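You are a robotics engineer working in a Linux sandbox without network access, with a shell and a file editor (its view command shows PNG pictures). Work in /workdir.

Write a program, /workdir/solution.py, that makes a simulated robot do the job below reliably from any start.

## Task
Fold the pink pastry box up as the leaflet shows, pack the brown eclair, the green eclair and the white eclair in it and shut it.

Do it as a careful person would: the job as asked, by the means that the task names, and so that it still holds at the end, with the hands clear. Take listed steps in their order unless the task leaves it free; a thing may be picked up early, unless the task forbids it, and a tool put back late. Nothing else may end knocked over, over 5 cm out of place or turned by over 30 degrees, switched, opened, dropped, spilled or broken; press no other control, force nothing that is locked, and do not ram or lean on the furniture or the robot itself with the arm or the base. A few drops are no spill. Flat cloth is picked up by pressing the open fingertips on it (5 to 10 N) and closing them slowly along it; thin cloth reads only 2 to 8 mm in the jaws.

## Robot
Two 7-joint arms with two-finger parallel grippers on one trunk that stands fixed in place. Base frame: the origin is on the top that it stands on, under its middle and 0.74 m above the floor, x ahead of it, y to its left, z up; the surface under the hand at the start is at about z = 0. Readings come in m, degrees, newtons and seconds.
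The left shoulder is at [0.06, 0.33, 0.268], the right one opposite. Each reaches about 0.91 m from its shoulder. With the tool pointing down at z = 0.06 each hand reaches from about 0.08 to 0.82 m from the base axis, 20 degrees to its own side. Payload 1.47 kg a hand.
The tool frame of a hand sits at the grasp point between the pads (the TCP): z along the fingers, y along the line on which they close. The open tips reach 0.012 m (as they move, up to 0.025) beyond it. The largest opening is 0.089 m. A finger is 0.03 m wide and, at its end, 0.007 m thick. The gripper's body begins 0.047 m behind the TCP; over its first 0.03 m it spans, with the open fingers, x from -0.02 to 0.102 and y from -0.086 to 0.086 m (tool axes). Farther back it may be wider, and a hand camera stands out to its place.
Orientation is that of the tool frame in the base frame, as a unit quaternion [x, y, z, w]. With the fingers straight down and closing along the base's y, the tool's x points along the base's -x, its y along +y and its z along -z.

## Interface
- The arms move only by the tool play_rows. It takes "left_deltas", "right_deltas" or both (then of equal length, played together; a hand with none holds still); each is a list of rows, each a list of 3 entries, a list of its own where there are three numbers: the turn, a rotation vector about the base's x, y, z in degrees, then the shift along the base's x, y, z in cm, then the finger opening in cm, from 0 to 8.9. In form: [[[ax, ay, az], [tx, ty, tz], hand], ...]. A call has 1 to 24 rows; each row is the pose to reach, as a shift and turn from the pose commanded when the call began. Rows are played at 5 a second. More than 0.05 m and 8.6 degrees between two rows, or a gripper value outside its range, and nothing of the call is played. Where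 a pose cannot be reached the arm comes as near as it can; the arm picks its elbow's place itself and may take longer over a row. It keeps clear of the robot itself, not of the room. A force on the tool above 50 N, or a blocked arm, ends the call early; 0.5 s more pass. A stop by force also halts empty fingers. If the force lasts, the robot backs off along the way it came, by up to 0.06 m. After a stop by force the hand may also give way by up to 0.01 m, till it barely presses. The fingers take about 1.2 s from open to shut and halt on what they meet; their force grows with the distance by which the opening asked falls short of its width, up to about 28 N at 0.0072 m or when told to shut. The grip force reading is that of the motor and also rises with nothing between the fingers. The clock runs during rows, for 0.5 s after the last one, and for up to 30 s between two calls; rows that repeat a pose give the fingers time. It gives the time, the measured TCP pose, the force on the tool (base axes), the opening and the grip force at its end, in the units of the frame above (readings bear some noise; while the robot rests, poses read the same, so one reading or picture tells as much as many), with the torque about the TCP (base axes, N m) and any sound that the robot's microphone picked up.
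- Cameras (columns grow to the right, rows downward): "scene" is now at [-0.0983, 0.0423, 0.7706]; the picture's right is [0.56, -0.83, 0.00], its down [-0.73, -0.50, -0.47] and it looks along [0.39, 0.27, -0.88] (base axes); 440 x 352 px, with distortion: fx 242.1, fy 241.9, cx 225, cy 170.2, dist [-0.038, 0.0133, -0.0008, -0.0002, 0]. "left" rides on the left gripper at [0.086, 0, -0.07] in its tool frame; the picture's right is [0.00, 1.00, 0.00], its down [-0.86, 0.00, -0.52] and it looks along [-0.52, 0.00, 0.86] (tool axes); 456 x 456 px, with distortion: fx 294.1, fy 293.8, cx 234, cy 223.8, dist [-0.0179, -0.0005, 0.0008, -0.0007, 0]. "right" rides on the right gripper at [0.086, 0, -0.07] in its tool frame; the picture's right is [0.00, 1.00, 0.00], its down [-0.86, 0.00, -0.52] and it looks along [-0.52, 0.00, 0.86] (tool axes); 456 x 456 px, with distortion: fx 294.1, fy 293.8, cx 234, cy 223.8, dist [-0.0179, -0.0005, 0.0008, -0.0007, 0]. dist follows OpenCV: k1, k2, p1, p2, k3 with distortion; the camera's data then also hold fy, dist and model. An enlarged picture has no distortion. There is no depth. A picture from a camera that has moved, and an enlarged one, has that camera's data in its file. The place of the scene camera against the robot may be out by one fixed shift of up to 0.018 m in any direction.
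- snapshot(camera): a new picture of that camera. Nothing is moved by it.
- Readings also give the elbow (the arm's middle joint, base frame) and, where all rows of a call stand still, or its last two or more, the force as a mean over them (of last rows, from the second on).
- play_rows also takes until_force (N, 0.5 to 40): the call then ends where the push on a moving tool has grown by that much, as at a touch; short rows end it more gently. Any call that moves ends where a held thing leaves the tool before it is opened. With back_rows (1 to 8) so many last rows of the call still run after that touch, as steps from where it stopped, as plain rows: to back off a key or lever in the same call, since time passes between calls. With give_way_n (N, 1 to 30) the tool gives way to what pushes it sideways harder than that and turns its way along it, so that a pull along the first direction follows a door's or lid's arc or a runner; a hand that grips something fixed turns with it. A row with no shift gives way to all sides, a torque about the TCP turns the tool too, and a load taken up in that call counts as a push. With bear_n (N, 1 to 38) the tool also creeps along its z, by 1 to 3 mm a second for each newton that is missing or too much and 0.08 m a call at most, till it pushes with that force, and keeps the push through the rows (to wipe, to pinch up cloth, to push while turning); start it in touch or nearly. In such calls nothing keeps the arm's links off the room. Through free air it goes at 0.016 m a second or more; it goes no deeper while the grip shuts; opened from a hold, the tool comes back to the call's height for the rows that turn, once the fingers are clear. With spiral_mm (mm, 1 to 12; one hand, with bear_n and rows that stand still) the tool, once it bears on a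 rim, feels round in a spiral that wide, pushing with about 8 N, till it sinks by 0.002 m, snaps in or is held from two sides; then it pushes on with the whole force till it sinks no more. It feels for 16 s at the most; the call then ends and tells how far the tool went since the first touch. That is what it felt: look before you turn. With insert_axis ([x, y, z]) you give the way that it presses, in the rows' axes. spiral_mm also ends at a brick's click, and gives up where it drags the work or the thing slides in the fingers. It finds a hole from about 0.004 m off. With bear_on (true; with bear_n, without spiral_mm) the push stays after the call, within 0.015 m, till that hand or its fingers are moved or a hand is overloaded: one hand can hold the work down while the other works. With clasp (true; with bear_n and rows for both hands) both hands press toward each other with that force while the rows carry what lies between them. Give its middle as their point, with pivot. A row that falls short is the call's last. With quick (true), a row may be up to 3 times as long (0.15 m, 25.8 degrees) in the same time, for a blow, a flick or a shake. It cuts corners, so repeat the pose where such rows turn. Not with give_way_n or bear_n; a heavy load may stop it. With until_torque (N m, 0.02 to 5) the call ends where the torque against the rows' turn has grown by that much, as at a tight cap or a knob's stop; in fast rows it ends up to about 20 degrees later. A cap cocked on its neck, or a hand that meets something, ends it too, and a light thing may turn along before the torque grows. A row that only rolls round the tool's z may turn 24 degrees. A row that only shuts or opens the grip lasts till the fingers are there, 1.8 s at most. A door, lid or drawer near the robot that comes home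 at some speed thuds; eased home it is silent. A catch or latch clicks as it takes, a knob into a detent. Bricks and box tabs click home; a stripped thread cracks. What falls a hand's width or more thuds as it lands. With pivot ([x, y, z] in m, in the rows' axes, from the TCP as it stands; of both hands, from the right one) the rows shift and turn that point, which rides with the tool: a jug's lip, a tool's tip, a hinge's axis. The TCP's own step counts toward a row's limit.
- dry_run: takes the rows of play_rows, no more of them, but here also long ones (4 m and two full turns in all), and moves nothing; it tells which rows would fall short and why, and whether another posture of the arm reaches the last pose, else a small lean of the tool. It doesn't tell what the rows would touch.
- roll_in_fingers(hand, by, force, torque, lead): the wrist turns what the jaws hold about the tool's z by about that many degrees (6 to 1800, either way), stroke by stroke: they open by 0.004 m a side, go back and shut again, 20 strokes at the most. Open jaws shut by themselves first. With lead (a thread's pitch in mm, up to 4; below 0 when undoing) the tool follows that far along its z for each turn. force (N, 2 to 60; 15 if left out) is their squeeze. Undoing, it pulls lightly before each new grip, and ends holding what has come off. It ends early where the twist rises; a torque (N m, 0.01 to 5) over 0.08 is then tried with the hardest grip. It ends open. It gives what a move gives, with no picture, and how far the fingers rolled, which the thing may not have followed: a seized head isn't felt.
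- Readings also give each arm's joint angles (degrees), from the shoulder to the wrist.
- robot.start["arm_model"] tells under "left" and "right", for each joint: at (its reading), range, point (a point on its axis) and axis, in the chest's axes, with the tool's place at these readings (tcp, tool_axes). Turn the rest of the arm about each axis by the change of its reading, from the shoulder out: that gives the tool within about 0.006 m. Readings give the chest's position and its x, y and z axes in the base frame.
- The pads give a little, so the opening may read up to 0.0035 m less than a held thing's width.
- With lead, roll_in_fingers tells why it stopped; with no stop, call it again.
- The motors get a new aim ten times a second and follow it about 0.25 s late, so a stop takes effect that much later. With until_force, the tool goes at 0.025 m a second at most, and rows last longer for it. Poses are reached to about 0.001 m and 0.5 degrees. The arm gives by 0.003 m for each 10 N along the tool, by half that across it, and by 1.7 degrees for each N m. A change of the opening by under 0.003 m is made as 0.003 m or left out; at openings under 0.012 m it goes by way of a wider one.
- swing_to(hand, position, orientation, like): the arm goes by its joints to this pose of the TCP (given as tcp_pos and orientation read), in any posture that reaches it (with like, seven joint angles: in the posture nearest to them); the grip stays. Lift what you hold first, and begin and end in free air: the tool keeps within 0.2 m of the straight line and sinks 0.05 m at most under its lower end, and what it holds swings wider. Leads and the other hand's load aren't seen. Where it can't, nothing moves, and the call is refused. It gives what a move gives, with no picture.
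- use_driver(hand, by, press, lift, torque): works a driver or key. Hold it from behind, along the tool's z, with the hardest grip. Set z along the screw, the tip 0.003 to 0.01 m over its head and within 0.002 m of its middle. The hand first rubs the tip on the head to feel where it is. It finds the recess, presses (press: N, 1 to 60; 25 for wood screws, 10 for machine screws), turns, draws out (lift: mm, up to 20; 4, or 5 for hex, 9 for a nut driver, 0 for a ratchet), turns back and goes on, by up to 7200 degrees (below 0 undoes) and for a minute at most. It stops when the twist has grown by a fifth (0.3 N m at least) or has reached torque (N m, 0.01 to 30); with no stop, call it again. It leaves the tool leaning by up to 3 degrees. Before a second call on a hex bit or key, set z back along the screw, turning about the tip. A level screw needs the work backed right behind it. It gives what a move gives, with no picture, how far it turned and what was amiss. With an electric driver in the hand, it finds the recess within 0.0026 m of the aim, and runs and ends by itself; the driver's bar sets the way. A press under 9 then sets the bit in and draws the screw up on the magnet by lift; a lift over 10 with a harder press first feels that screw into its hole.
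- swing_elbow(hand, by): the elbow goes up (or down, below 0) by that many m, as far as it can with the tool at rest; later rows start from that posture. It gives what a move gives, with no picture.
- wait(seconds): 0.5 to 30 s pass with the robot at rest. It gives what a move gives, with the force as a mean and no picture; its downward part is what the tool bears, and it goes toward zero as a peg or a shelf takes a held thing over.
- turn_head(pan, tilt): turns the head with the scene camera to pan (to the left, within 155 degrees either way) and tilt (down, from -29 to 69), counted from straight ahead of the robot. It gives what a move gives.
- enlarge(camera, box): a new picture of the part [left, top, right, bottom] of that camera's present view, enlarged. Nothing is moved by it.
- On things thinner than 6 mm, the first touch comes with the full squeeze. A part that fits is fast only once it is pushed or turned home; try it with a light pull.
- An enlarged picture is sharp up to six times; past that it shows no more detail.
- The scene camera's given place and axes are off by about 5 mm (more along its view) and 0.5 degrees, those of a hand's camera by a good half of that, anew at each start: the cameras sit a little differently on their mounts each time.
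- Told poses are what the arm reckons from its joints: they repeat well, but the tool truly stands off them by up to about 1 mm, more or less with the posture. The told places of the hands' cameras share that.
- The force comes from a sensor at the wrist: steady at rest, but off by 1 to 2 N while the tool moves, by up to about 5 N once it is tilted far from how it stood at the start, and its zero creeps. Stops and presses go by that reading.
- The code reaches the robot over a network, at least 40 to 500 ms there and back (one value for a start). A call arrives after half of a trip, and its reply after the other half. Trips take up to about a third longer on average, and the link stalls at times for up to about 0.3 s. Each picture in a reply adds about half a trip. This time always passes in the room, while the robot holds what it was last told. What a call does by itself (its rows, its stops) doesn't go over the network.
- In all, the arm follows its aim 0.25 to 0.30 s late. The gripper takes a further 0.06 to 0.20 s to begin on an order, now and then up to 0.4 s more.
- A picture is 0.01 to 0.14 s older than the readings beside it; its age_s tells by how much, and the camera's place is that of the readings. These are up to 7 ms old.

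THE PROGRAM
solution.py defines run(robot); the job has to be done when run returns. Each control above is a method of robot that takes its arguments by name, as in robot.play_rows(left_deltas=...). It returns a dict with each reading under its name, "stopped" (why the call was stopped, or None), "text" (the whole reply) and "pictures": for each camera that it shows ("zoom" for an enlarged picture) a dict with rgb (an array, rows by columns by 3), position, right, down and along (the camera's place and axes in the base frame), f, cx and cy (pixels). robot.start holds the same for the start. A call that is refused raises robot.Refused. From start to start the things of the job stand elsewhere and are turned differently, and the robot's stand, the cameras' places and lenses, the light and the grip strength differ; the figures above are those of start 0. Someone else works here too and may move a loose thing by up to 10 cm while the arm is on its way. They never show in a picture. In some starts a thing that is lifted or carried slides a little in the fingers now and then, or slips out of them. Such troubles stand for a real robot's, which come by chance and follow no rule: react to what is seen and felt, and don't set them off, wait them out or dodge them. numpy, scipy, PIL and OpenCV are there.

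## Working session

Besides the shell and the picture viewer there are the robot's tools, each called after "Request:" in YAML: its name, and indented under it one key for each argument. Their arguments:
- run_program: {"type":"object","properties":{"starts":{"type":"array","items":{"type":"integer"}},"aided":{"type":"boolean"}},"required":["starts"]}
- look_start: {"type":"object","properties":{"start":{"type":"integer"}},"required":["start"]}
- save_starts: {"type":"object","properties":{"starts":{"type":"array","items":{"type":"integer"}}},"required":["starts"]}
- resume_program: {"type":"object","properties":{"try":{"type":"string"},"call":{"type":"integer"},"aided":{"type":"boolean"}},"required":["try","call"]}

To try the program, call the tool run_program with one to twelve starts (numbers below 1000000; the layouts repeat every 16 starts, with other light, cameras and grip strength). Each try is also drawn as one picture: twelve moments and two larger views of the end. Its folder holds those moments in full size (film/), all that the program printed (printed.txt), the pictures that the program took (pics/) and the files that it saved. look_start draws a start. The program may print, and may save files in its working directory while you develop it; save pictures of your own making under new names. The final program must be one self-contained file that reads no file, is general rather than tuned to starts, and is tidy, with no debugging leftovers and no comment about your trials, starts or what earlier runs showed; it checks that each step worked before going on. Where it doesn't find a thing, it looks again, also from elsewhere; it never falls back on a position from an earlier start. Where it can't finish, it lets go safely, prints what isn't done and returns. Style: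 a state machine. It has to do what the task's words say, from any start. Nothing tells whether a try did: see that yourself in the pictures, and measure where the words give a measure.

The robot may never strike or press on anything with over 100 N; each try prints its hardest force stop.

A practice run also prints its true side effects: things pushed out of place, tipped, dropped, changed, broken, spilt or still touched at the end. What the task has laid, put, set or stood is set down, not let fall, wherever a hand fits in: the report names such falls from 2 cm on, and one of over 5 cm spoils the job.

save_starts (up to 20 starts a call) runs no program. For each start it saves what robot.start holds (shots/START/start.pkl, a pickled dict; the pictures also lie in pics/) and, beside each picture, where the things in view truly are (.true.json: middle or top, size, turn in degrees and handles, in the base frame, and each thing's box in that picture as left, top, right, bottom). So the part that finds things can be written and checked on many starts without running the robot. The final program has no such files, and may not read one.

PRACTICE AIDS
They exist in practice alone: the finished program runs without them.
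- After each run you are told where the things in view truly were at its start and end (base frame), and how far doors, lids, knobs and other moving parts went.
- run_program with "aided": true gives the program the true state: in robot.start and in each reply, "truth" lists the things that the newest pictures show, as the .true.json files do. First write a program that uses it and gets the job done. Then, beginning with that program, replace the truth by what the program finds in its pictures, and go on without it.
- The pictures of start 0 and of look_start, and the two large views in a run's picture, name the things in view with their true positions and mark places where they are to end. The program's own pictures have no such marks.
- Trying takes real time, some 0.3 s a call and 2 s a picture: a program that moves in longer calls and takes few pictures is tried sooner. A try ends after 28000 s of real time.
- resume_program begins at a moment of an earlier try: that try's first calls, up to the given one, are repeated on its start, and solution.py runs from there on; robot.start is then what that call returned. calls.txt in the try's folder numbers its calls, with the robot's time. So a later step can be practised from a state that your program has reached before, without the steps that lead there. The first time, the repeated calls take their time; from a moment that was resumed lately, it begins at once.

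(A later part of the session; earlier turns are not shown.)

```bash
cd /workdir && cat src/c_rig.py src/d_plan.py
```

```text
TOUCHED = "as much as was asked"
PARTED = "held thing left the tool"


class Rig:
    """The robot's calls in terms of absolute poses; keeps the newest readings."""

    def __init__(self, robot):
        self.robot = robot
        self.reading = robot.start
        self.aim = {hand: self.pose(hand) for hand in HANDS}
        self.gap = {hand: float(np.clip(self.opening(hand), 0, 0.089)) for hand in HANDS}
        self.heard = ""
        self.carrying = False

    def pose(self, hand):
        return (np.array(self.reading[hand + "_tcp_pos"]),
                Rotation.from_quat(self.reading[hand + "_orientation"]).as_matrix())

    def joints(self, hand):
        return np.array(self.reading[hand + "_joint angles"], float)

    def force(self, hand):
        return np.array(self.reading.get(hand + "_mean force", self.reading[hand + "_force"]))

    def opening(self, hand):
        return self.reading[hand + "_finger_gap"]

    def spheres(self, hand):
        return Postures(hand, self.joints(hand)).spheres(self.gap[hand])[0]

    def give(self, hand):
        return Postures(hand, self.joints(hand)).give()[0]

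    def call(self, name, **arguments):
        """Makes a call; gives the reason if it was stopped."""
        try:
            self.reading = getattr(self.robot, name)(**arguments)
        except self.robot.Refused as refusal:
            self.aim = {hand: self.pose(hand) for hand in HANDS}
            raise Trouble(f"{name} was refused: {refusal}")
        self.heard += self.reading["text"]
        stopped = self.reading["stopped"] or ""
        if stopped:
            self.aim = {hand: self.pose(hand) for hand in HANDS}
            if TOUCHED not in stopped and (PARTED not in stopped or self.carrying):
                raise Trouble(stopped)
        return stopped

    def play(self, tracks, **options):
        """Plays each hand's track of (point, tool, gap) as rows; tells whether a touch ended them."""
        done, count = 0, len(next(iter(tracks.values())))
        while done < count:
            parts = {hand: track[done:done + 24] for hand, track in tracks.items()}
            for hand, part in parts.items():
                point, tool = self.aim[hand]
                options[hand + "_deltas"] = [[Rotation.from_matrix(t @ tool.T).as_rotvec(degrees=True).tolist(),
                                              ((p - point) * 100).tolist(), float(g * 100)] for p, t, g in part]
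                self.aim[hand], self.gap[hand] = part[-1][:2], float(part[-1][2])
            stopped = self.call("play_rows", **options)
            if TOUCHED in stopped:
                return True
            if any(hand + " hand out of reach" in self.reading["text"] for hand in tracks):
                self.aim.update({hand: self.pose(hand) for hand in tracks})
                raise Trouble("a hand fell short")
            row = re.search(r"row (\d+)", stopped)
            done += max(int(row[1]) - 2, 0) if row else 24
        return False

    def through(self, hand, points, tools=None, gap=None, step=0.02, rows=1, **options):
        """Goes along straight lines through the points, `step` m a row at most."""
        point, old = self.aim[hand]
        points = np.reshape(points, (-1, 3))
        tools = np.broadcast_to(old if tools is None else tools, (len(points), 3, 3))
        gap = self.gap[hand] if gap is None else gap
        track = []
        for goal, tool in zip(points, tools):
            twist = Rotation.from_matrix(tool @ old.T).as_rotvec()
            n = int(max(rows, np.ceil(length(goal - point) / step), np.ceil(np.degrees(length(twist)) / 7)))
            track += [(point + (goal - point) * k / n, Rotation.from_rotvec(twist * k / n).as_matrix() @ old, gap)
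                      for k in range(1, n + 1)]
            point, old = goal, tool
        return self.play({hand: track}, **options)

    def shift(self, hand, by, **options):
        return self.through(hand, self.aim[hand][0] + by, **options)

    def grip(self, hand, gap):
        if abs(gap - self.gap[hand]) > 1e-4:
            self.shift(hand, 0 * Z, gap=gap)

    def swing(self, hand, joints):
        if np.abs(joints - self.joints(hand)).max() < 0.3:
            return
        arm = Postures(hand, joints)
        self.call("swing_to", hand=hand, position=arm.tcp[0].tolist(), like=[float(q) for q in joints],
                  orientation=Rotation.from_matrix(arm.tool[0]).as_quat().tolist())
        self.aim[hand] = (arm.tcp[0], arm.tool[0])
        if np.abs(joints - self.joints(hand)).max() > 12:
            raise Trouble("an arm came to another posture than planned")


# ---------------------------------------------------------------- planning

TABLE = np.array([0.6, 0.4, 1.0])             # half length and half depth; +y is its back
LEAFLET = np.array([0.21, 0.0965, 0.265])     # half width, half depth, height
LEAFLET_SLOPE, LEAFLET_FACE = 60, 0.305
TRAY = np.array([0.105, 0.07, 0.032])
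CORNERS = np.array([(1, 1, 0), (-1, 1, 0), (-1, -1, 0), (1, -1, 0)])
NOWHERE = Place(9, 9, 0)
LEAST_GAP = 0.008
OWN_ROOM = 0.54                               # the robot's stand needs this much to either side
POST = np.array([[0, 0, 0.02], [0.02, 0, 0.07], [-0.06, 0, 0.05]]
                + [[-0.03 - 0.07 * t, 0, 0.11 + 0.66 * t] for t in np.linspace(0, 1, 17)] + [[-0.12, 0, 0.8]])
POST_RADIUS = np.array([0.062, 0.055, 0.06] + [0.038] * 17 + [0.1])


def pillar_distance(points, hand):
    foot = SHOULDER[hand] * [1, 1, 0]
    return np.minimum(block_distance(points, foot, SHOULDER[hand]) - 0.06,
                      block_distance(points, foot - 0.08 * X, foot + 0.03 * Z) - 0.025)


class World:
    """What is known of the things on the table."""

    def __init__(self):
        self.box = self.leaflet = self.tray = self.table = NOWHERE
        self.eclairs = {}
        self.angles = dict.fromkeys(PANELS, 0.0)

    def leaflet_distance(self, points):
        local = self.leaflet.to_local(points)
        face = (local + Y * LEAFLET[1]) @ turn(X, LEAFLET_SLOPE)[:, 2]
        return np.maximum(block_distance(local, -LEAFLET, LEAFLET), face - 0.002)

    def tray_distance(self, points):
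        return block_distance(self.tray.to_local(points), -TRAY, TRAY)

    def wall_distance(self, points):
        """Only the side that the leaflet faces is taken to be open."""
        x, y, _ = np.moveaxis(self.table.to_local(points), -1, 0)
        own, end = self.table.to_local(0 * X)[0], TABLE[0] - 0.05
        return np.min([x - min(-end, own - OWN_ROOM), max(end, own + OWN_ROOM) - x, TABLE[1] - 0.015 - y], 0)

    def table_margin(self, points):
        return -block_distance(self.table.to_local(points), -TABLE, TABLE)

    def thing_gaps(self, hand, centres, radius):
        """Clearances of stacks of spheres from the leaflet, the tray, the walls and the stand."""
        distances = (self.leaflet_distance(centres), self.tray_distance(centres), self.wall_distance(centres),
                     pillar_distance(centres, OTHER[hand]))
        return [(distance - radius).min(-1) for distance in distances] + [hull_gap(centres, radius, POST, POST_RADIUS)]

    def room_gaps(self, hand, spheres):
        """Clearances of an arm from itself and from all but the box and the other arm."""
        def between(a, b):
            return hull_gap(spheres[:, a], RADIUS[a], spheres[:, b], RADIUS[b])

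        return self.thing_gaps(hand, spheres[:, MOVING], RADIUS[MOVING]) + [
            (spheres[:, 4:-4, 2] - RADIUS[4:-4]).min(1), between(LINK <= 2, LINK >= 5),
            between((LINK == 3) | (LINK == 4), LINK == 7)]


def card_gap(frames, centres, radius):
    """Clearance of stacks of spheres, given in the box frame, from the panels."""
    return np.min([(block_distance((centres - shift) @ axes, PANELS[name].low, PANELS[name].high) - radius).min(-1)
                   for name, (axes, shift) in frames.items()] + [np.ones(centres.shape[:-2])], 0)


class Way:
    """One way for a hand to do its share of a step: TCP points in the box frame, from free air."""

    def __init__(self, points, tool, gap, cost=0.0, footing=0 * X, **details):
        self.points = np.array(points)
        self.tools = np.broadcast_to(tool, (len(points), 3, 3))
        self.tool = self.tools[0]
        self.gap = gap
        self.cost = cost
        self.footing = footing    # a point that needs the table under it
        self.__dict__.update(details)


class Choice:
    """A way together with the hand and the postures that carry it out."""

    def __init__(self, hand, way, joints, cost):
        self.hand, self.way, self.joints, self.cost = hand, way, joints, cost
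        self.spheres = Postures(hand, joints).spheres(way.gap)


def tightness(gap, wanted=0.03):
    return 3 * np.maximum(1 - gap / wanted, 0) ** 2


def choices(world, box, angles, hand, now, ways, most=40, worked=()):
    """The best postures in which one arm can go the ways, with the box at the given place."""
    points = box.to_base([way.points for way in ways])
    tools = box.axes @ np.array([way.tools for way in ways])
    hull = points[:, :, None] + hand_centres(ways[0].gap) @ transposed(tools)
    frames = {name: frame for name, frame in panel_frames(angles).items() if name not in worked}
    free = np.nonzero((np.min(world.thing_gaps(hand, hull, RADIUS[LINK == 7]), (0, 2)) > LEAST_GAP)
                      & (card_gap(frames, box.to_local(hull[:, :, :-4]), RADIUS[PALM]).min(1) > 0.001)
                      & (world.table_margin(box.to_base([way.footing for way in ways])) > 0.015))[0]
    joints, which = solve_postures(hand, points[free, 0], tools[free, 0])
    which = free[which]
    cost = np.array([way.cost for way in ways])[which] + length((joints - now) * [1, 1, 1, 1, 1, 1, 0.6]) / 250
    track, worst = joints[:, None], np.zeros(len(joints))
    for k in range(points.shape[1]):
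        if not len(joints):
            return []
        good = np.ones(len(joints), bool)
        if k:
            joints, good = follow(hand, joints, points[which, k], tools[which, k])
            track = np.concatenate([track, joints[:, None]], 1)
        arm = Postures(hand, joints)
        gap = np.min(world.room_gaps(hand, arm.spheres(ways[0].gap)), 0)
        jac = arm.jacobian() * np.array([1, 1, 1, 0.25, 0.25, 0.25])[:, None]
        agility = np.sqrt(np.abs(np.linalg.eigvalsh(jac @ transposed(jac))[:, 0]))
        good &= (gap > LEAST_GAP) & (joint_margin(joints) > 8) & (agility > 0.025)
        worst = np.maximum(worst, tightness(gap) + tightness(joint_margin(joints), 25) + tightness(agility, 0.07)
                           + 2 * np.maximum(0.5 - arm.elbow[:, 2], 0))
        joints, which, cost, track, worst = (a[good] for a in (joints, which, cost, track, worst))
    kept, left = [], np.argsort(cost + worst)
    while len(left) and len(kept) < most:
        i = left[0]
        kept.append(Choice(hand, ways[which[i]], track[i], cost[i] + worst[i]))
        left = left[(which[left] != which[i]) | (np.abs(track[left, 0] - track[i, 0]).max(1) > 40)]
    return kept


def best_team(workers, holders):
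    """The cheapest pair of choices that keep clear of each other, and its cost."""
    best = (np.inf, None)
    if holders:
        held = np.array([holder.spheres[:, MOVING] for holder in holders])
        costs = np.array([holder.cost for holder in holders])
        for worker in workers:
            if worker.cost + costs[0] > best[0]:
                break
            work, r = worker.spheres[:, MOVING], RADIUS[MOVING]
            gap = np.min([hull_gap(held[:, -1], r, spheres, r) for spheres in work]
                         + [hull_gap(held[:, 0], r, work[k], r) for k in (0, -1)], 0)
            total = np.where(gap > LEAST_GAP, worker.cost + costs + tightness(gap), np.inf)
            if total.min() < best[0]:
                best = (total.min(), [worker, holders[total.argmin()]])
    return best


class Route:
    """Finds a way by the joints for one arm while the other stands still."""

    def __init__(self, world, hand, gap, other_spheres, start, goal):
        self.world, self.hand, self.gap, self.other = world, hand, gap, other_spheres
        self.frames = panel_frames(world.angles)
        self.ends, self.margin = np.array([start, goal]), 0.03
        self.end_gaps = self.clearances(self.ends)

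    def clearances(self, joints):
        spheres = Postures(self.hand, joints).spheres(self.gap)
        return np.stack(self.world.room_gaps(self.hand, spheres) + [
            card_gap(self.frames, self.world.box.to_local(spheres[:, LINK >= 6]), RADIUS[LINK >= 6]),
            spheres[:, FINGERS, 2].min(1) - 0.02, hull_gap(spheres[:, MOVING], RADIUS[MOVING], self.other, RADIUS)], 1)

    def free_part(self, a, b):
        """The postures from a toward b up to the first tight one, and whether that is all."""
        joints = np.linspace(a, b, int(np.abs(b - a).max() / 2.5) + 2)
        for first in range(0, len(joints), 16):
            part = joints[first:first + 16]
            away = np.abs(part[:, None] - self.ends).max(-1, keepdims=True)
            wanted = np.minimum((self.end_gaps - 0.003 + away * self.margin / 100).min(1), self.margin)
            tight = np.nonzero((self.clearances(part) < wanted).any(1))[0]
            if len(tight):
                return joints[:first + tight[0]], False
        return joints, True

    def lifted(self, joints):
        """Paths that take the tool straight up from a posture, each a little higher."""
        paths, arm = [[joints]], Postures(self.hand, joints)
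        for height in np.arange(0.05, 0.3, 0.05):
            higher = follow(self.hand, paths[-1][-1][None], arm.tcp + height * Z, arm.tool)[0][0]
            if joint_margin(higher) < 5 or not self.free_part(paths[-1][-1], higher)[1]:
                break
            paths.append(paths[-1] + [higher])
        return paths

    def find(self, rounds=1200):
        """Grows a tree of paths from either end till they meet; later rounds ask for less room."""
        start, goal = self.ends
        if self.free_part(start, goal)[1]:
            return [start, goal]
        trees = [self.lifted(start), self.lifted(goal)]
        for n in range(rounds):
            self.margin = 0.03 if n < rounds / 2 else 0.018
            a, b = (tree[RANDOM.integers(len(tree))][-1] for tree in trees)
            target = a + (b - a) * RANDOM.uniform(0, 1, 7) + RANDOM.normal(0, RANDOM.uniform(5, 40), 7)
            target = np.clip(target - RANDOM.uniform(0, 30) * np.eye(7)[3], JOINT_LOW + 8, JOINT_HIGH - 8)
            halves = {}
            for side in (n % 2, 1 - n % 2):
                branch = trees[side][length(np.array([path[-1] for path in trees[side]]) - target).argmin()]
                part, whole = self.free_part(branch[-1], target)
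                if len(part) < 4 and not whole:
                    break
                target = part[-1 if whole else -2]
                halves[side] = branch + [target]
                trees[side].append(halves[side])
            if len(halves) == 2 and whole:
                return self.shortened(halves[0] + halves[1][-2::-1])
        return None

    def shortened(self, path):
        for _ in range(25 * len(path)):
            if len(path) == 2:
                break
            i = RANDOM.integers(1, len(path) - 1)
            nearer = path[i] + ((path[i - 1] + path[i + 1]) / 2 - path[i]) * RANDOM.uniform(0, 1, 7) ** 2
            if self.free_part(path[i - 1], path[i + 1])[1]:
                del path[i]
            elif self.free_part(path[i - 1], nearer)[1] and self.free_part(nearer, path[i + 1])[1]:
                path[i] = nearer
        return path


def resting(rig, hand):
    """Postures that take an arm up and out of the other's way; the first also clears the view."""
    roll = np.clip(rig.joints(hand)[6], -150, 150)
    return [Choice(hand, Way([Z], np.eye(3), rig.gap[hand]), np.array([[swivel, -25, 0, 75, 0, 130, roll]]), cost)
            for swivel, cost in ((15, 0), (-15, 0.3), (50, 0.6))]


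def lone_team(rig, world, frame, angles, ways, hands=HANDS, worked=PANELS):
    """The cost and the choices for a move of one hand while the other rests."""
    return min((best_team(choices(world, frame, angles, hand, rig.joints(hand), ways, 40, worked), resting(rig, OTHER[hand]))
                for hand in hands), key=lambda team: team[0])


def travel(rig, world, goals):
    """Brings one or both arms to the given postures, one after the other."""
    def routes(legs):
        at, found = {hand: rig.joints(hand) for hand in HANDS}, []
        for hand, goal in legs:
            other = Postures(OTHER[hand], at[OTHER[hand]]).spheres(rig.gap[OTHER[hand]])[0]
            found.append(Route(world, hand, rig.gap[hand], other, at[hand], goal))
            at[hand] = goal
        if min(route.end_gaps[1, -1] for route in found) < 0.003:
            return None
        paths = list(itertools.takewhile(bool, (route.find() for route in found)))
        return paths if len(paths) == len(legs) else None

    orders = [list(order) for order in itertools.permutations(goals.items())]
    if len(goals) == 2:
        orders += [[(order[1][0], rest.joints[0])] + order for order in orders for rest in resting(rig, order[1][0])[:2]]
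    for legs in orders:
        paths = routes(legs)
        if paths:
            for (hand, _), path in zip(legs, paths):
                for a, b in zip(path, path[1:]):
                    for joints in np.linspace(a, b, int(np.abs((b - a) * [1, 1, 1, 1, 1, 1, 0.5]).max() / 50) + 2)[1:]:
                        rig.swing(hand, joints)
            return
    raise Trouble("no free way for the arms")



def take_places(rig, world, team):
    """Brings the hands to the beginnings of their ways."""
    for choice in team:
        rig.grip(choice.hand, choice.way.gap)
    travel(rig, world, {choice.hand: choice.joints[0] for choice in team})
```

```bash
cd /workdir && cat src/e_see.py src/h_eyes.py
```

```text
# ---------------------------------------------------------------- seeing

ECLAIR = np.array([0.017, 0.048, 0.013])      # half sizes
ECLAIR_SPACING = 0.066


class View:
    """A picture, its camera, and how far away the robot's own parts are in it."""

    def __init__(self, camera, picture, hulls, offset):
        self.camera, self.offset = camera, offset
        self.position = np.array(picture["position"])
        self.axes = np.array([picture["right"], picture["down"], picture["along"]]).T
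        self.focal = np.array([picture["f"], picture.get("fy", picture["f"])])
        self.centre = np.array([picture["cx"], picture["cy"]])
        self.lens = picture.get("dist", [0] * 5)
        self.light = np.log(cv2.GaussianBlur(np.asarray(picture["rgb"], np.float32), (0, 0), 0.7) + 3)
        red, green, blue = np.moveaxis(self.light, -1, 0)
        self.pink = np.minimum(red + blue - 2 * green, 1.5 * (red - green))
        rays = self.rays(np.moveaxis(np.indices(red.shape)[::-1, 1::4, 1::4], 0, -1) + 0.5)
        centres = np.vstack([POST, *hulls]) - self.position
        radius = np.concatenate([POST_RADIUS, RADIUS, RADIUS]) + 0.004
        outside = length(centres) > radius + 0.012
        along = rays @ centres[outside].T
        hit = (along > 0) & (length(centres[outside]) ** 2 - along ** 2 < radius[outside] ** 2)
        self.robot_depth = cv2.resize(np.where(hit, along, 9).min(-1).astype(np.float32), red.shape[::-1],
                                      interpolation=cv2.INTER_NEAREST)

    def mount(self, offset=None):
        """The camera's true place and axes: shifts in the base's and in its own axes, and a turn."""
        offset = self.offset if offset is None else offset
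        return self.position + offset[:3] + self.axes @ offset[3:6], self.axes @ Rotation.from_rotvec(offset[6:]).as_matrix()

    def bent(self, flat):
        k1, k2, p1, p2, k3 = self.lens
        r2 = np.minimum(length(flat)[..., None] ** 2, 3)
        return flat * (1 + r2 * (k1 + r2 * (k2 + r2 * k3)) + 2 * (flat @ [p2, p1])[..., None]) + r2 * [p2, p1]

    def project(self, points, offset=None):
        position, axes = self.mount(offset)
        seen = (points - position) @ axes
        flat = np.where(seen[..., 2:] > 0.02, seen[..., :2] / np.maximum(seen[..., 2:], 0.02), 9)
        return self.bent(flat) * self.focal + self.centre

    def rays(self, pixels):
        flat = goal = (pixels - self.centre) / self.focal
        for _ in range(3):
            flat = flat + goal - self.bent(flat)
        return unit(np.concatenate([flat, np.ones_like(flat[..., :1])], -1)) @ self.mount()[1].T

    def on_level(self, pixels, height):
        position, rays = self.mount()[0], self.rays(pixels)
        return position + rays * (height - position[2]) / np.minimum(rays[..., 2:], -1e-3)

    def sees(self, points):
        return sample(self.robot_depth, self.project(points), cv2.INTER_NEAREST) > length(points - self.position)

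    def uncovered(self, leaflet=None):
        """The pixels that show neither the robot nor the leaflet."""
        mask = self.robot_depth > 8
        if leaflet:
            axes, foot = leaflet.axes @ turn(X, LEAFLET_SLOPE), leaflet.to_base(-LEAFLET * Y)
            eye, rays = (self.mount()[0] - foot) @ axes, self.rays(np.moveaxis(np.indices(mask.shape)[::-1], 0, -1)) @ axes
            far = -eye[2] / rays[..., 2]
            x, y, _ = np.moveaxis(eye + rays * far[..., None], -1, 0)
            mask &= ~((far > 0) & (np.abs(x) < LEAFLET[0] + 0.01) & (y > 0) & (y < LEAFLET_FACE + 0.01))
        return mask


def sample(image, pixels, how=cv2.INTER_LINEAR):
    """An image's values at a list or a table of pixels; zero outside it."""
    found = cv2.remap(np.asarray(image, np.float32), np.array(pixels, np.float32, ndmin=3), None, how)
    return found.reshape(pixels.shape[:-1] + image.shape[2:])


class Template:
    """Points of a thing where a colour should show (positive weight) and where it should not."""

    def __init__(self, inside, outside, strictness=1):
        self.points = np.vstack([inside, outside])
        self.weights = np.concatenate([np.full(len(inside), 1 / len(inside)), np.full(len(outside), -1 / len(outside))])
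        self.strictness = strictness

    def scores(self, evidence, poses):
        found = []
        for part in np.array_split(poses, len(poses) // 500 + 1):
            points = placed(self.points, part)
            votes = np.array([sample(image, view.project(points)) for view, image in evidence]) * self.weights
            found.append(np.minimum(votes, votes * self.strictness).sum((0, 2)))
        return np.concatenate(found)

    def find(self, evidence, poses, step):
        """The best place among the poses and between them, and its score."""
        around = grid(*[(-1, 0, 1)] * 3) * step
        for keep in (60, 30, 15, 8, 4):
            around = around / 2
            poses = poses[np.argsort(-self.scores(evidence, poses))[:keep]]
            poses = np.unique((poses[:, None] + around).reshape(-1, 3).round(6), axis=0)
        scores = self.scores(evidence, poses)
        return Place(*poses[scores.argmax()]), scores.max()


def ring_template(outline, spacing, insets, outsets):
    points, normals = rim_points(outline, spacing)
    return Template(np.vstack([points - normals * d for d in insets]), np.vstack([points + normals * d for d in outsets]))


def on_face(spots):
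    """Points of the leaflet from their places on its face, in mm from the middle of its foot."""
    return np.array(spots) / 1000 @ turn(X, LEAFLET_SLOPE).T[:2] - LEAFLET * Y


def find_table(views):
    """The rectangle of the table's size that has the clearest edges in the table's plane."""
    cell, size = 0.005, 461
    ticks = (np.arange(size) - size // 2) * cell
    plane = grid(ticks, ticks, [0]).reshape(size, size, 3)
    slope, count = 0, 1e-3
    for view in views:
        known = ndimage.binary_erosion(view.sees(plane), iterations=3)[..., None, None]
        flat = cv2.medianBlur(sample(view.light, view.project(plane)), 5)
        slope, count = slope + np.stack(np.gradient(flat, axis=(0, 1)), -1) * known, count + known
    slope = np.float32(slope / count)
    a, b = (TABLE[:2] / cell).round().astype(int)
    best = (0, None)
    for yaw in np.arange(0, 180, 0.75):
        axes = turn(Z, yaw)
        pixels = (plane @ axes.T)[..., 1::-1] / cell + size // 2
        u, v = (sample(np.tanh(length(slope @ np.float32(axes[:2, i])) / 0.05), pixels) for i in (0, 1))
        ends, sides = ndimage.uniform_filter1d(u - v, 2 * b, 1), ndimage.uniform_filter1d(v - u, 2 * a, 0)
        score = ends[2 * a:, b:-b] + ends[:-2 * a, b:-b] + sides[a:-a, 2 * b:] + sides[a:-a, :-2 * b]
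        if score.max() > best[0]:
            i, j = np.unravel_index(score.argmax(), score.shape)
            best = (score.max(), Place(*(axes @ plane[i + a, j + b])[:2], yaw))
    return best[::-1]


def table_poses(world, spacing, yaws):
    spots = world.table.to_base(grid(np.arange(-TABLE[0], TABLE[0], spacing), np.arange(-TABLE[1], TABLE[1], spacing), [0]))
    return (spots[:, None] + np.outer(yaws, Z)).reshape(-1, 3)


def find_leaflet(views, poses):
    """Goes by its ten pink drawings."""
    drawings = np.vstack([grid((-152, -51, 51, 152), (141, 222)), [(-99, 48), (102, 48)]])
    inside = drawings[:, None] + [(0, 0), (-20, -5), (20, 5), (0, 15), (0, -15)]
    square = drawings[-1] + grid((-32, 0, 32), (-29, 0, 29))
    between = [grid((-200, -102, 0, 102, 200), (110, 182, 260)), grid((-152, -51, 51, 152), (95, 182, 268)),
               grid((-185, -160, -38, 10, 55, 149, 185), (20, 48, 76))]
    evidence = [(view, np.clip(view.pink - np.median(view.pink), 0, 0.35) * view.uncovered()) for view in views]
    return Template(on_face(np.vstack([*inside, square])), on_face(np.vstack(between))).find(evidence, poses, (0.02, 0.02, 8))


def find_box(views, world, poses):
    """Lays the box, folded as it is known to be, over what is pink."""
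    frames = panel_frames(world.angles)

    def template(spacing, strictness):
        inside, outside = (np.vstack([(points + d * normals) @ axes.T + shift for name, (axes, shift) in frames.items()
                                      for points, normals in [rim_points(PANELS[name].outline, spacing)] for d in offsets])
                           for offsets in ((-0.004,), (0.006, 0.018)))
        columns = outside[:, None] * [1, 1, 0] + np.outer(np.arange(0, 0.2, 0.004), Z)
        return Template(inside, outside[card_gap(frames, columns, 0) > 0.003], strictness)

    evidence = [(view, np.clip((view.pink - 0.3) * 10, -1, 1) * view.uncovered(world.leaflet)) for view in views]
    poses = poses[np.argsort(-template(0.15, 1).scores(evidence, poses))[:600]]
    return template(0.015, 5).find(evidence, poses, (0.025, 0.025, 8))


def find_eclairs(views, world, least):
    """The places of the eclairs in view, by the colour of their icing."""
    ends = [heading(a) * ECLAIR[0] + Y * np.sign(90 - abs(wrap(a - 90))) * (ECLAIR[1] - ECLAIR[0]) for a in range(15, 360, 30)]
    template = ring_template(np.array(ends) + 0.015 * Z, 0.009, (0.0015, 0.004), (0.003, 0.007))
    evidence, spots = [], [np.empty((0, 3))]
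    for view in views:
        shown = view.uncovered(world.leaflet)
        pixels = np.moveaxis(np.indices(shown.shape)[::-1], 0, -1)
        shown &= world.table_margin(view.on_level(pixels, 0)) > 0.015
        if shown.any():
            yellow = view.light @ np.float32([0.3, 0.7, -1])
            baked = np.clip(yellow - np.median(yellow[shown]) - 0.1, 0, 0.6) * shown
            evidence.append((view, baked))
            spots.append(view.on_level(pixels[baked > 0.3], 0.015))
    cells = np.unique((np.vstack(spots) / 0.008).round(), axis=0)
    cells = np.unique((cells[:, None] + grid(range(-2, 3), range(-2, 3), [0])).reshape(-1, 3), axis=0)
    poses = (cells[:, None] * [0.008, 0.008, 0] + np.outer(range(0, 180, 12), Z)).reshape(-1, 3)
    found = {}
    for _ in range(4):
        if len(poses) and len(found) < 3:
            place, score = template.find(evidence, poses, (0.008, 0.008, 12))
            icing = place.to_base(grid((-0.006, 0, 0.006), np.linspace(-0.03, 0.03, 15), [0.028]))
            tints = [np.median(sample(view.light, view.project(icing))[view.sees(icing)], 0) - np.median(view.light[view.uncovered()], 0)
                     for view, _ in evidence if view.sees(icing).mean() > 0.5]
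            if tints and score > least * len(tints):
                red, green, blue = np.mean(tints, 0)
                found.setdefault("green" if 2 * green - red - blue > 0.25 else "brown" if green < -0.45 else "white", place)
            spines = place.to_local(placed(np.outer((-0.033, 0, 0.033), Y), poses))
            poses = poses[block_distance(spines, -0.033 * Y, 0.033 * Y).min(1) > 0.027]
    return found


CAMERAS = ("scene", *HANDS)
MOUNT_ERROR = np.repeat([(0.01, 0.005, 0.008), (0.0003, 0.003, 0.005), (0.0003, 0.003, 0.005)], 3)
RIMS = [rim_points(panel.outline, 0.007) for panel in PANELS.values()]
RIM_POINT, RIM_NORMAL = (np.vstack(part) for part in zip(*RIMS))
RIM_PANEL = np.repeat(np.arange(len(RIMS)), [len(points) for points, _ in RIMS])


class Shape:
    """The box in the base frame for a state: x, y, yaw and the angle of each panel."""

    def __init__(self, state):
        box = Place(*state[:3])
        axes, shifts = zip(*panel_frames(dict(zip(PANELS, state[3:]))).values())
        self.axes, self.shifts = box.axes @ np.array(axes), box.to_base(shifts)

    def at(self, panels, points):
        return apply(self.axes[panels], points) + self.shifts[panels]

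    def depth(self, eye, rays):
        """How far each ray goes till it meets card."""
        nearest = np.full(rays.shape[:-1], 9.0)
        for panel, axes, shift in zip(PANELS.values(), self.axes, self.shifts):
            start, way = (eye - shift) @ axes, rays @ axes
            far = (CARD / 2 - start[2]) / way[..., 2]
            hits = start[:2] + way[..., :2] * far[..., None]
            inside = (hits @ panel.sides[:, :2].T + panel.sides[:, 2]).max(-1) < 0.0005
            nearest = np.where(inside & (far > 0), np.minimum(nearest, far), nearest)
        return nearest


class Edges:
    """Where a picture shows the outline that a shape should have, within `reach` m of it."""

    def __init__(self, view, shape, reach):
        self.view, eye = view, view.mount()[0]
        middle = shape.at(RIM_PANEL, RIM_POINT)
        outward, up = apply(shape.axes[RIM_PANEL], RIM_NORMAL), shape.axes[RIM_PANEL, :, 2]
        across = unit(np.cross(np.cross(up, outward), middle - eye))
        across *= np.where((across * outward).sum(1) > 0, 1, -1)[:, None]
        points = RIM_POINT + np.outer(np.sign((across * up).sum(1)), Z) * CARD / 2
        corner = shape.at(RIM_PANEL, points)
        pixel = length(corner - eye) / view.focal[0]
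        beside = np.array([corner + across * d for d in (0.0015, 0.002 + reach / 2, 0.003 + reach)])
        shown = (shape.depth(eye, unit(beside - eye)) > 8).all(0) & view.sees(beside).all(0) & view.sees(corner - reach * across)
        panels, points, corner, across, pixel = (a[shown] for a in (RIM_PANEL, points, corner, across, pixel))
        found, shift = self.steps(view, corner, across, pixel, reach) if shown.any() else (shown[:0], pixel)
        self.expected = shown.sum()
        self.panels, self.points, self.pixel = panels[found], points[found], pixel[found]
        self.goal = view.project(corner + across * shift[:, None])[found]
        along = (view.project(corner + np.cross(up, outward)[shown] * 0.001) - view.project(corner))[found]
        self.normal = unit(along[:, ::-1] * [1, -1])

    @staticmethod
    def steps(view, corner, across, pixel, reach):
        half = int(reach / pixel.min() * 2) + 6
        shifts = np.outer(pixel / 2, np.arange(-half, half + 1))
        pink = sample(view.pink, view.project(corner[:, None] + across[:, None] * shifts[..., None]))
        inner, outer, shifts = pink[:, :-10], pink[:, 10:], shifts[:, 5:-5]
        drop = (pink[:, 3:-7] - pink[:, 7:-3]) * ((inner > 0.3) & (outer < 0.3) & (inner - outer > 0.2) & (np.abs(shifts) < reach))
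        best = (drop / (1 + (shifts / reach) ** 2)).argmax(1)
        weight = np.maximum(drop, 0) ** 2 * (np.abs(np.arange(drop.shape[1]) - best[:, None]) < 4)
        return drop.max(1) > 0.08, (weight * shifts).sum(1) / (weight.sum(1) + 1e-9)

    def misses(self, shape, offset):
        """In m at the card."""
        return ((self.view.project(shape.at(self.panels, self.points), offset) - self.goal) * self.normal).sum(1) * self.pixel


def fit_box(views, state, spread, offsets, known, reaches):
    """Adjusts the state and the cameras' offsets to the pictures. `known` is the offsets' information."""
    size = len(state)
    values = start = np.concatenate([state, offsets.ravel()])
    prior = np.diag(np.concatenate([spread ** -2.0, np.zeros(offsets.size)]))
    prior[size:, size:] = known
    nudges = np.concatenate([spread, MOUNT_ERROR]) * 1e-3
    for reach in reaches:
        edges = [Edges(view, Shape(values[:size]), reach) for view in views]

        def misses(at, shape=None):
            shape, mounts = shape or Shape(at[:size]), dict(zip(CAMERAS, at[size:].reshape(3, -1)))
            return np.concatenate([e.misses(shape, mounts[e.view.camera]) for e in edges])

        shape = Shape(values[:size])
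        miss, noise = misses(values), np.concatenate([0.0015 + e.pixel for e in edges])
        jac = np.array([misses(values + nudge, shape if i >= size else None) - miss for i, nudge in enumerate(np.diag(nudges))]).T / nudges
        change = 0 * values
        for _ in range(4):
            weight = 1 / (1 + ((miss + jac @ change) / (reach / 4)) ** 2) / noise ** 2
            information = prior + jac.T * weight @ jac
            change = -np.linalg.solve(information, jac.T @ (weight * miss) + prior @ (values - start))
        values = values + change
        offsets[:] = values[size:].reshape(offsets.shape)
    agreed = (np.abs(miss + jac @ change) < 0.7 * noise).sum() / max(sum(e.expected for e in edges), 1)
    return values[:size], np.linalg.inv(information), agreed


class Eyes:
    """Takes pictures and keeps the world up to date with them."""

    CAMERA = np.array([0.086, 0, -0.07])     # a hand's camera and the middle of its free view, in tool axes
    SIGHT = unit([-0.42, 0, 0.9])
    NEARBY = grid(np.arange(-0.14, 0.15, 0.02), np.arange(-0.14, 0.15, 0.02), np.arange(-48, 49, 8))

    def __init__(self, rig, world):
        self.rig, self.world = rig, world
        self.offsets = np.zeros((len(CAMERAS), 9))
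        self.known = np.diag(MOUNT_ERROR ** -2)

    def view(self, camera, box=None):
        robot = self.rig.robot
        picture = robot.enlarge(camera=camera, box=box)["pictures"]["zoom"] if box else robot.snapshot(camera=camera)["pictures"][camera]
        return View(camera, picture, [self.rig.spheres(hand) for hand in HANDS], self.offsets[CAMERAS.index(camera)])

    def head_view(self, pan):
        self.rig.call("turn_head", pan=pan, tilt=69)
        self.scene = self.view("scene")
        return self.scene

    def close_view(self, points):
        """The part of the head's view that holds the points, enlarged."""
        pixels = self.scene.project(points)
        corners = np.clip([pixels.min(0) - 18, pixels.max(0) + 18], 0, self.scene.pink.shape[::-1])
        return self.view("scene", corners.astype(int).ravel().tolist() if np.ptp(corners, axis=0).min() > 30 else None)

    def hand_view(self, target, distance, hands=HANDS, yaws=range(0, 360, 30)):
        """Brings a hand's camera over a point; None if no hand can look there."""
        ways = []
        for yaw, lean, more in itertools.product(yaws, (20, 0), (0, 0.06)):
            tool = pointing_down(yaw, lean, yaw + 180)
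            ways.append(Way([-tool @ (self.CAMERA + self.SIGHT * (distance + more))], tool, 0.089, more * 8 - lean / 40))
        team = lone_team(self.rig, self.world, Place(*target[:2], 0), {}, ways, hands)[1]
        if team:
            take_places(self.rig, self.world, team)
            return self.view(team[0].hand)
        return None

    def survey(self):
        """Finds the table, the leaflet and the blank; gives the views."""
        world = self.world
        views = [self.head_view(pan) for pan in (-130, -65, 65, 130, 0)]
        world.table, clearness = find_table(views)
        views += [self.view(hand) for hand in HANDS]
        world.leaflet, likeness = find_leaflet(views, table_poses(world, 0.02, range(0, 360, 8)))
        if abs(wrap(world.leaflet.yaw - world.table.yaw)) > 90:
            world.table = world.table.moved(0, 0, 180)
        first = find_box(views, world, table_poses(world, 0.025, range(0, 360, 8)))[0]
        turned = find_box(views, world, table_poses(world, 0.025, first.yaw + np.arange(60, 300, 8)))[0]
        world.box = max(first, turned, key=lambda place: self.fit_blank(views, place))
        if clearness < 1 or likeness < 0.1 or self.fit_blank(views, world.box) < 0.6:
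            raise Trouble("the table, the leaflet or the blank is not to be seen")
        return views

    def fit_blank(self, views, place):
        """Fits the flat blank, and the cameras' offsets with it; tells how well its outline agrees."""
        self.offsets[:] = 0
        state, errors, agreed = fit_box(views, np.append(place.pose, np.zeros(len(PANELS))), np.append((0.02, 0.02, 5), [0.01] * len(PANELS)),
                                        self.offsets, np.diag(MOUNT_ERROR ** -2), (0.02, 0.012, 0.008, 0.005, 0.003, 0.003))
        self.known = np.linalg.inv(errors[len(state):, len(state):])
        self.world.box = Place(*state[:3])
        return agreed

    def calibrate(self):
        """Looks at the blank from two sides with each hand, which shows how the cameras sit."""
        world, views = self.world, []
        middle = world.box.to_base(0.03 * Y)
        for hand in HANDS:
            views.append(self.hand_view(middle, 0.36, [hand]))
            yaw = bearing(self.rig.pose(hand)[1][:, 0])
            views.append(self.hand_view(middle, 0.25, [hand], yaw + np.arange(100, 261, 20)))
            views.append(self.close_view(world.box.to_base(card_points({}))))
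        if self.fit_blank([view for view in views if view], world.box) < 0.7:
            raise Trouble("the views of the blank do not agree")

    def leaflet(self):
        """Finds the leaflet anew; tells how far it is from where it was thought to be."""
        old = self.world.leaflet
        self.world.leaflet, likeness = find_leaflet([self.view(camera) for camera in CAMERAS], old.pose + self.NEARBY)
        if likeness < 0.06:
            self.world.leaflet = old
            raise Trouble("the leaflet is not where it should be")
        return length(self.world.leaflet.origin - old.origin)

    def box(self, unsure=()):
        """Measures the box's place and folds anew; tells how far it is from where it was thought to be."""
        return 0

    def eclairs(self, views):
        found = find_eclairs(views, self.world, 0.15)
        self.world.eclairs.update(found)
        return found
```

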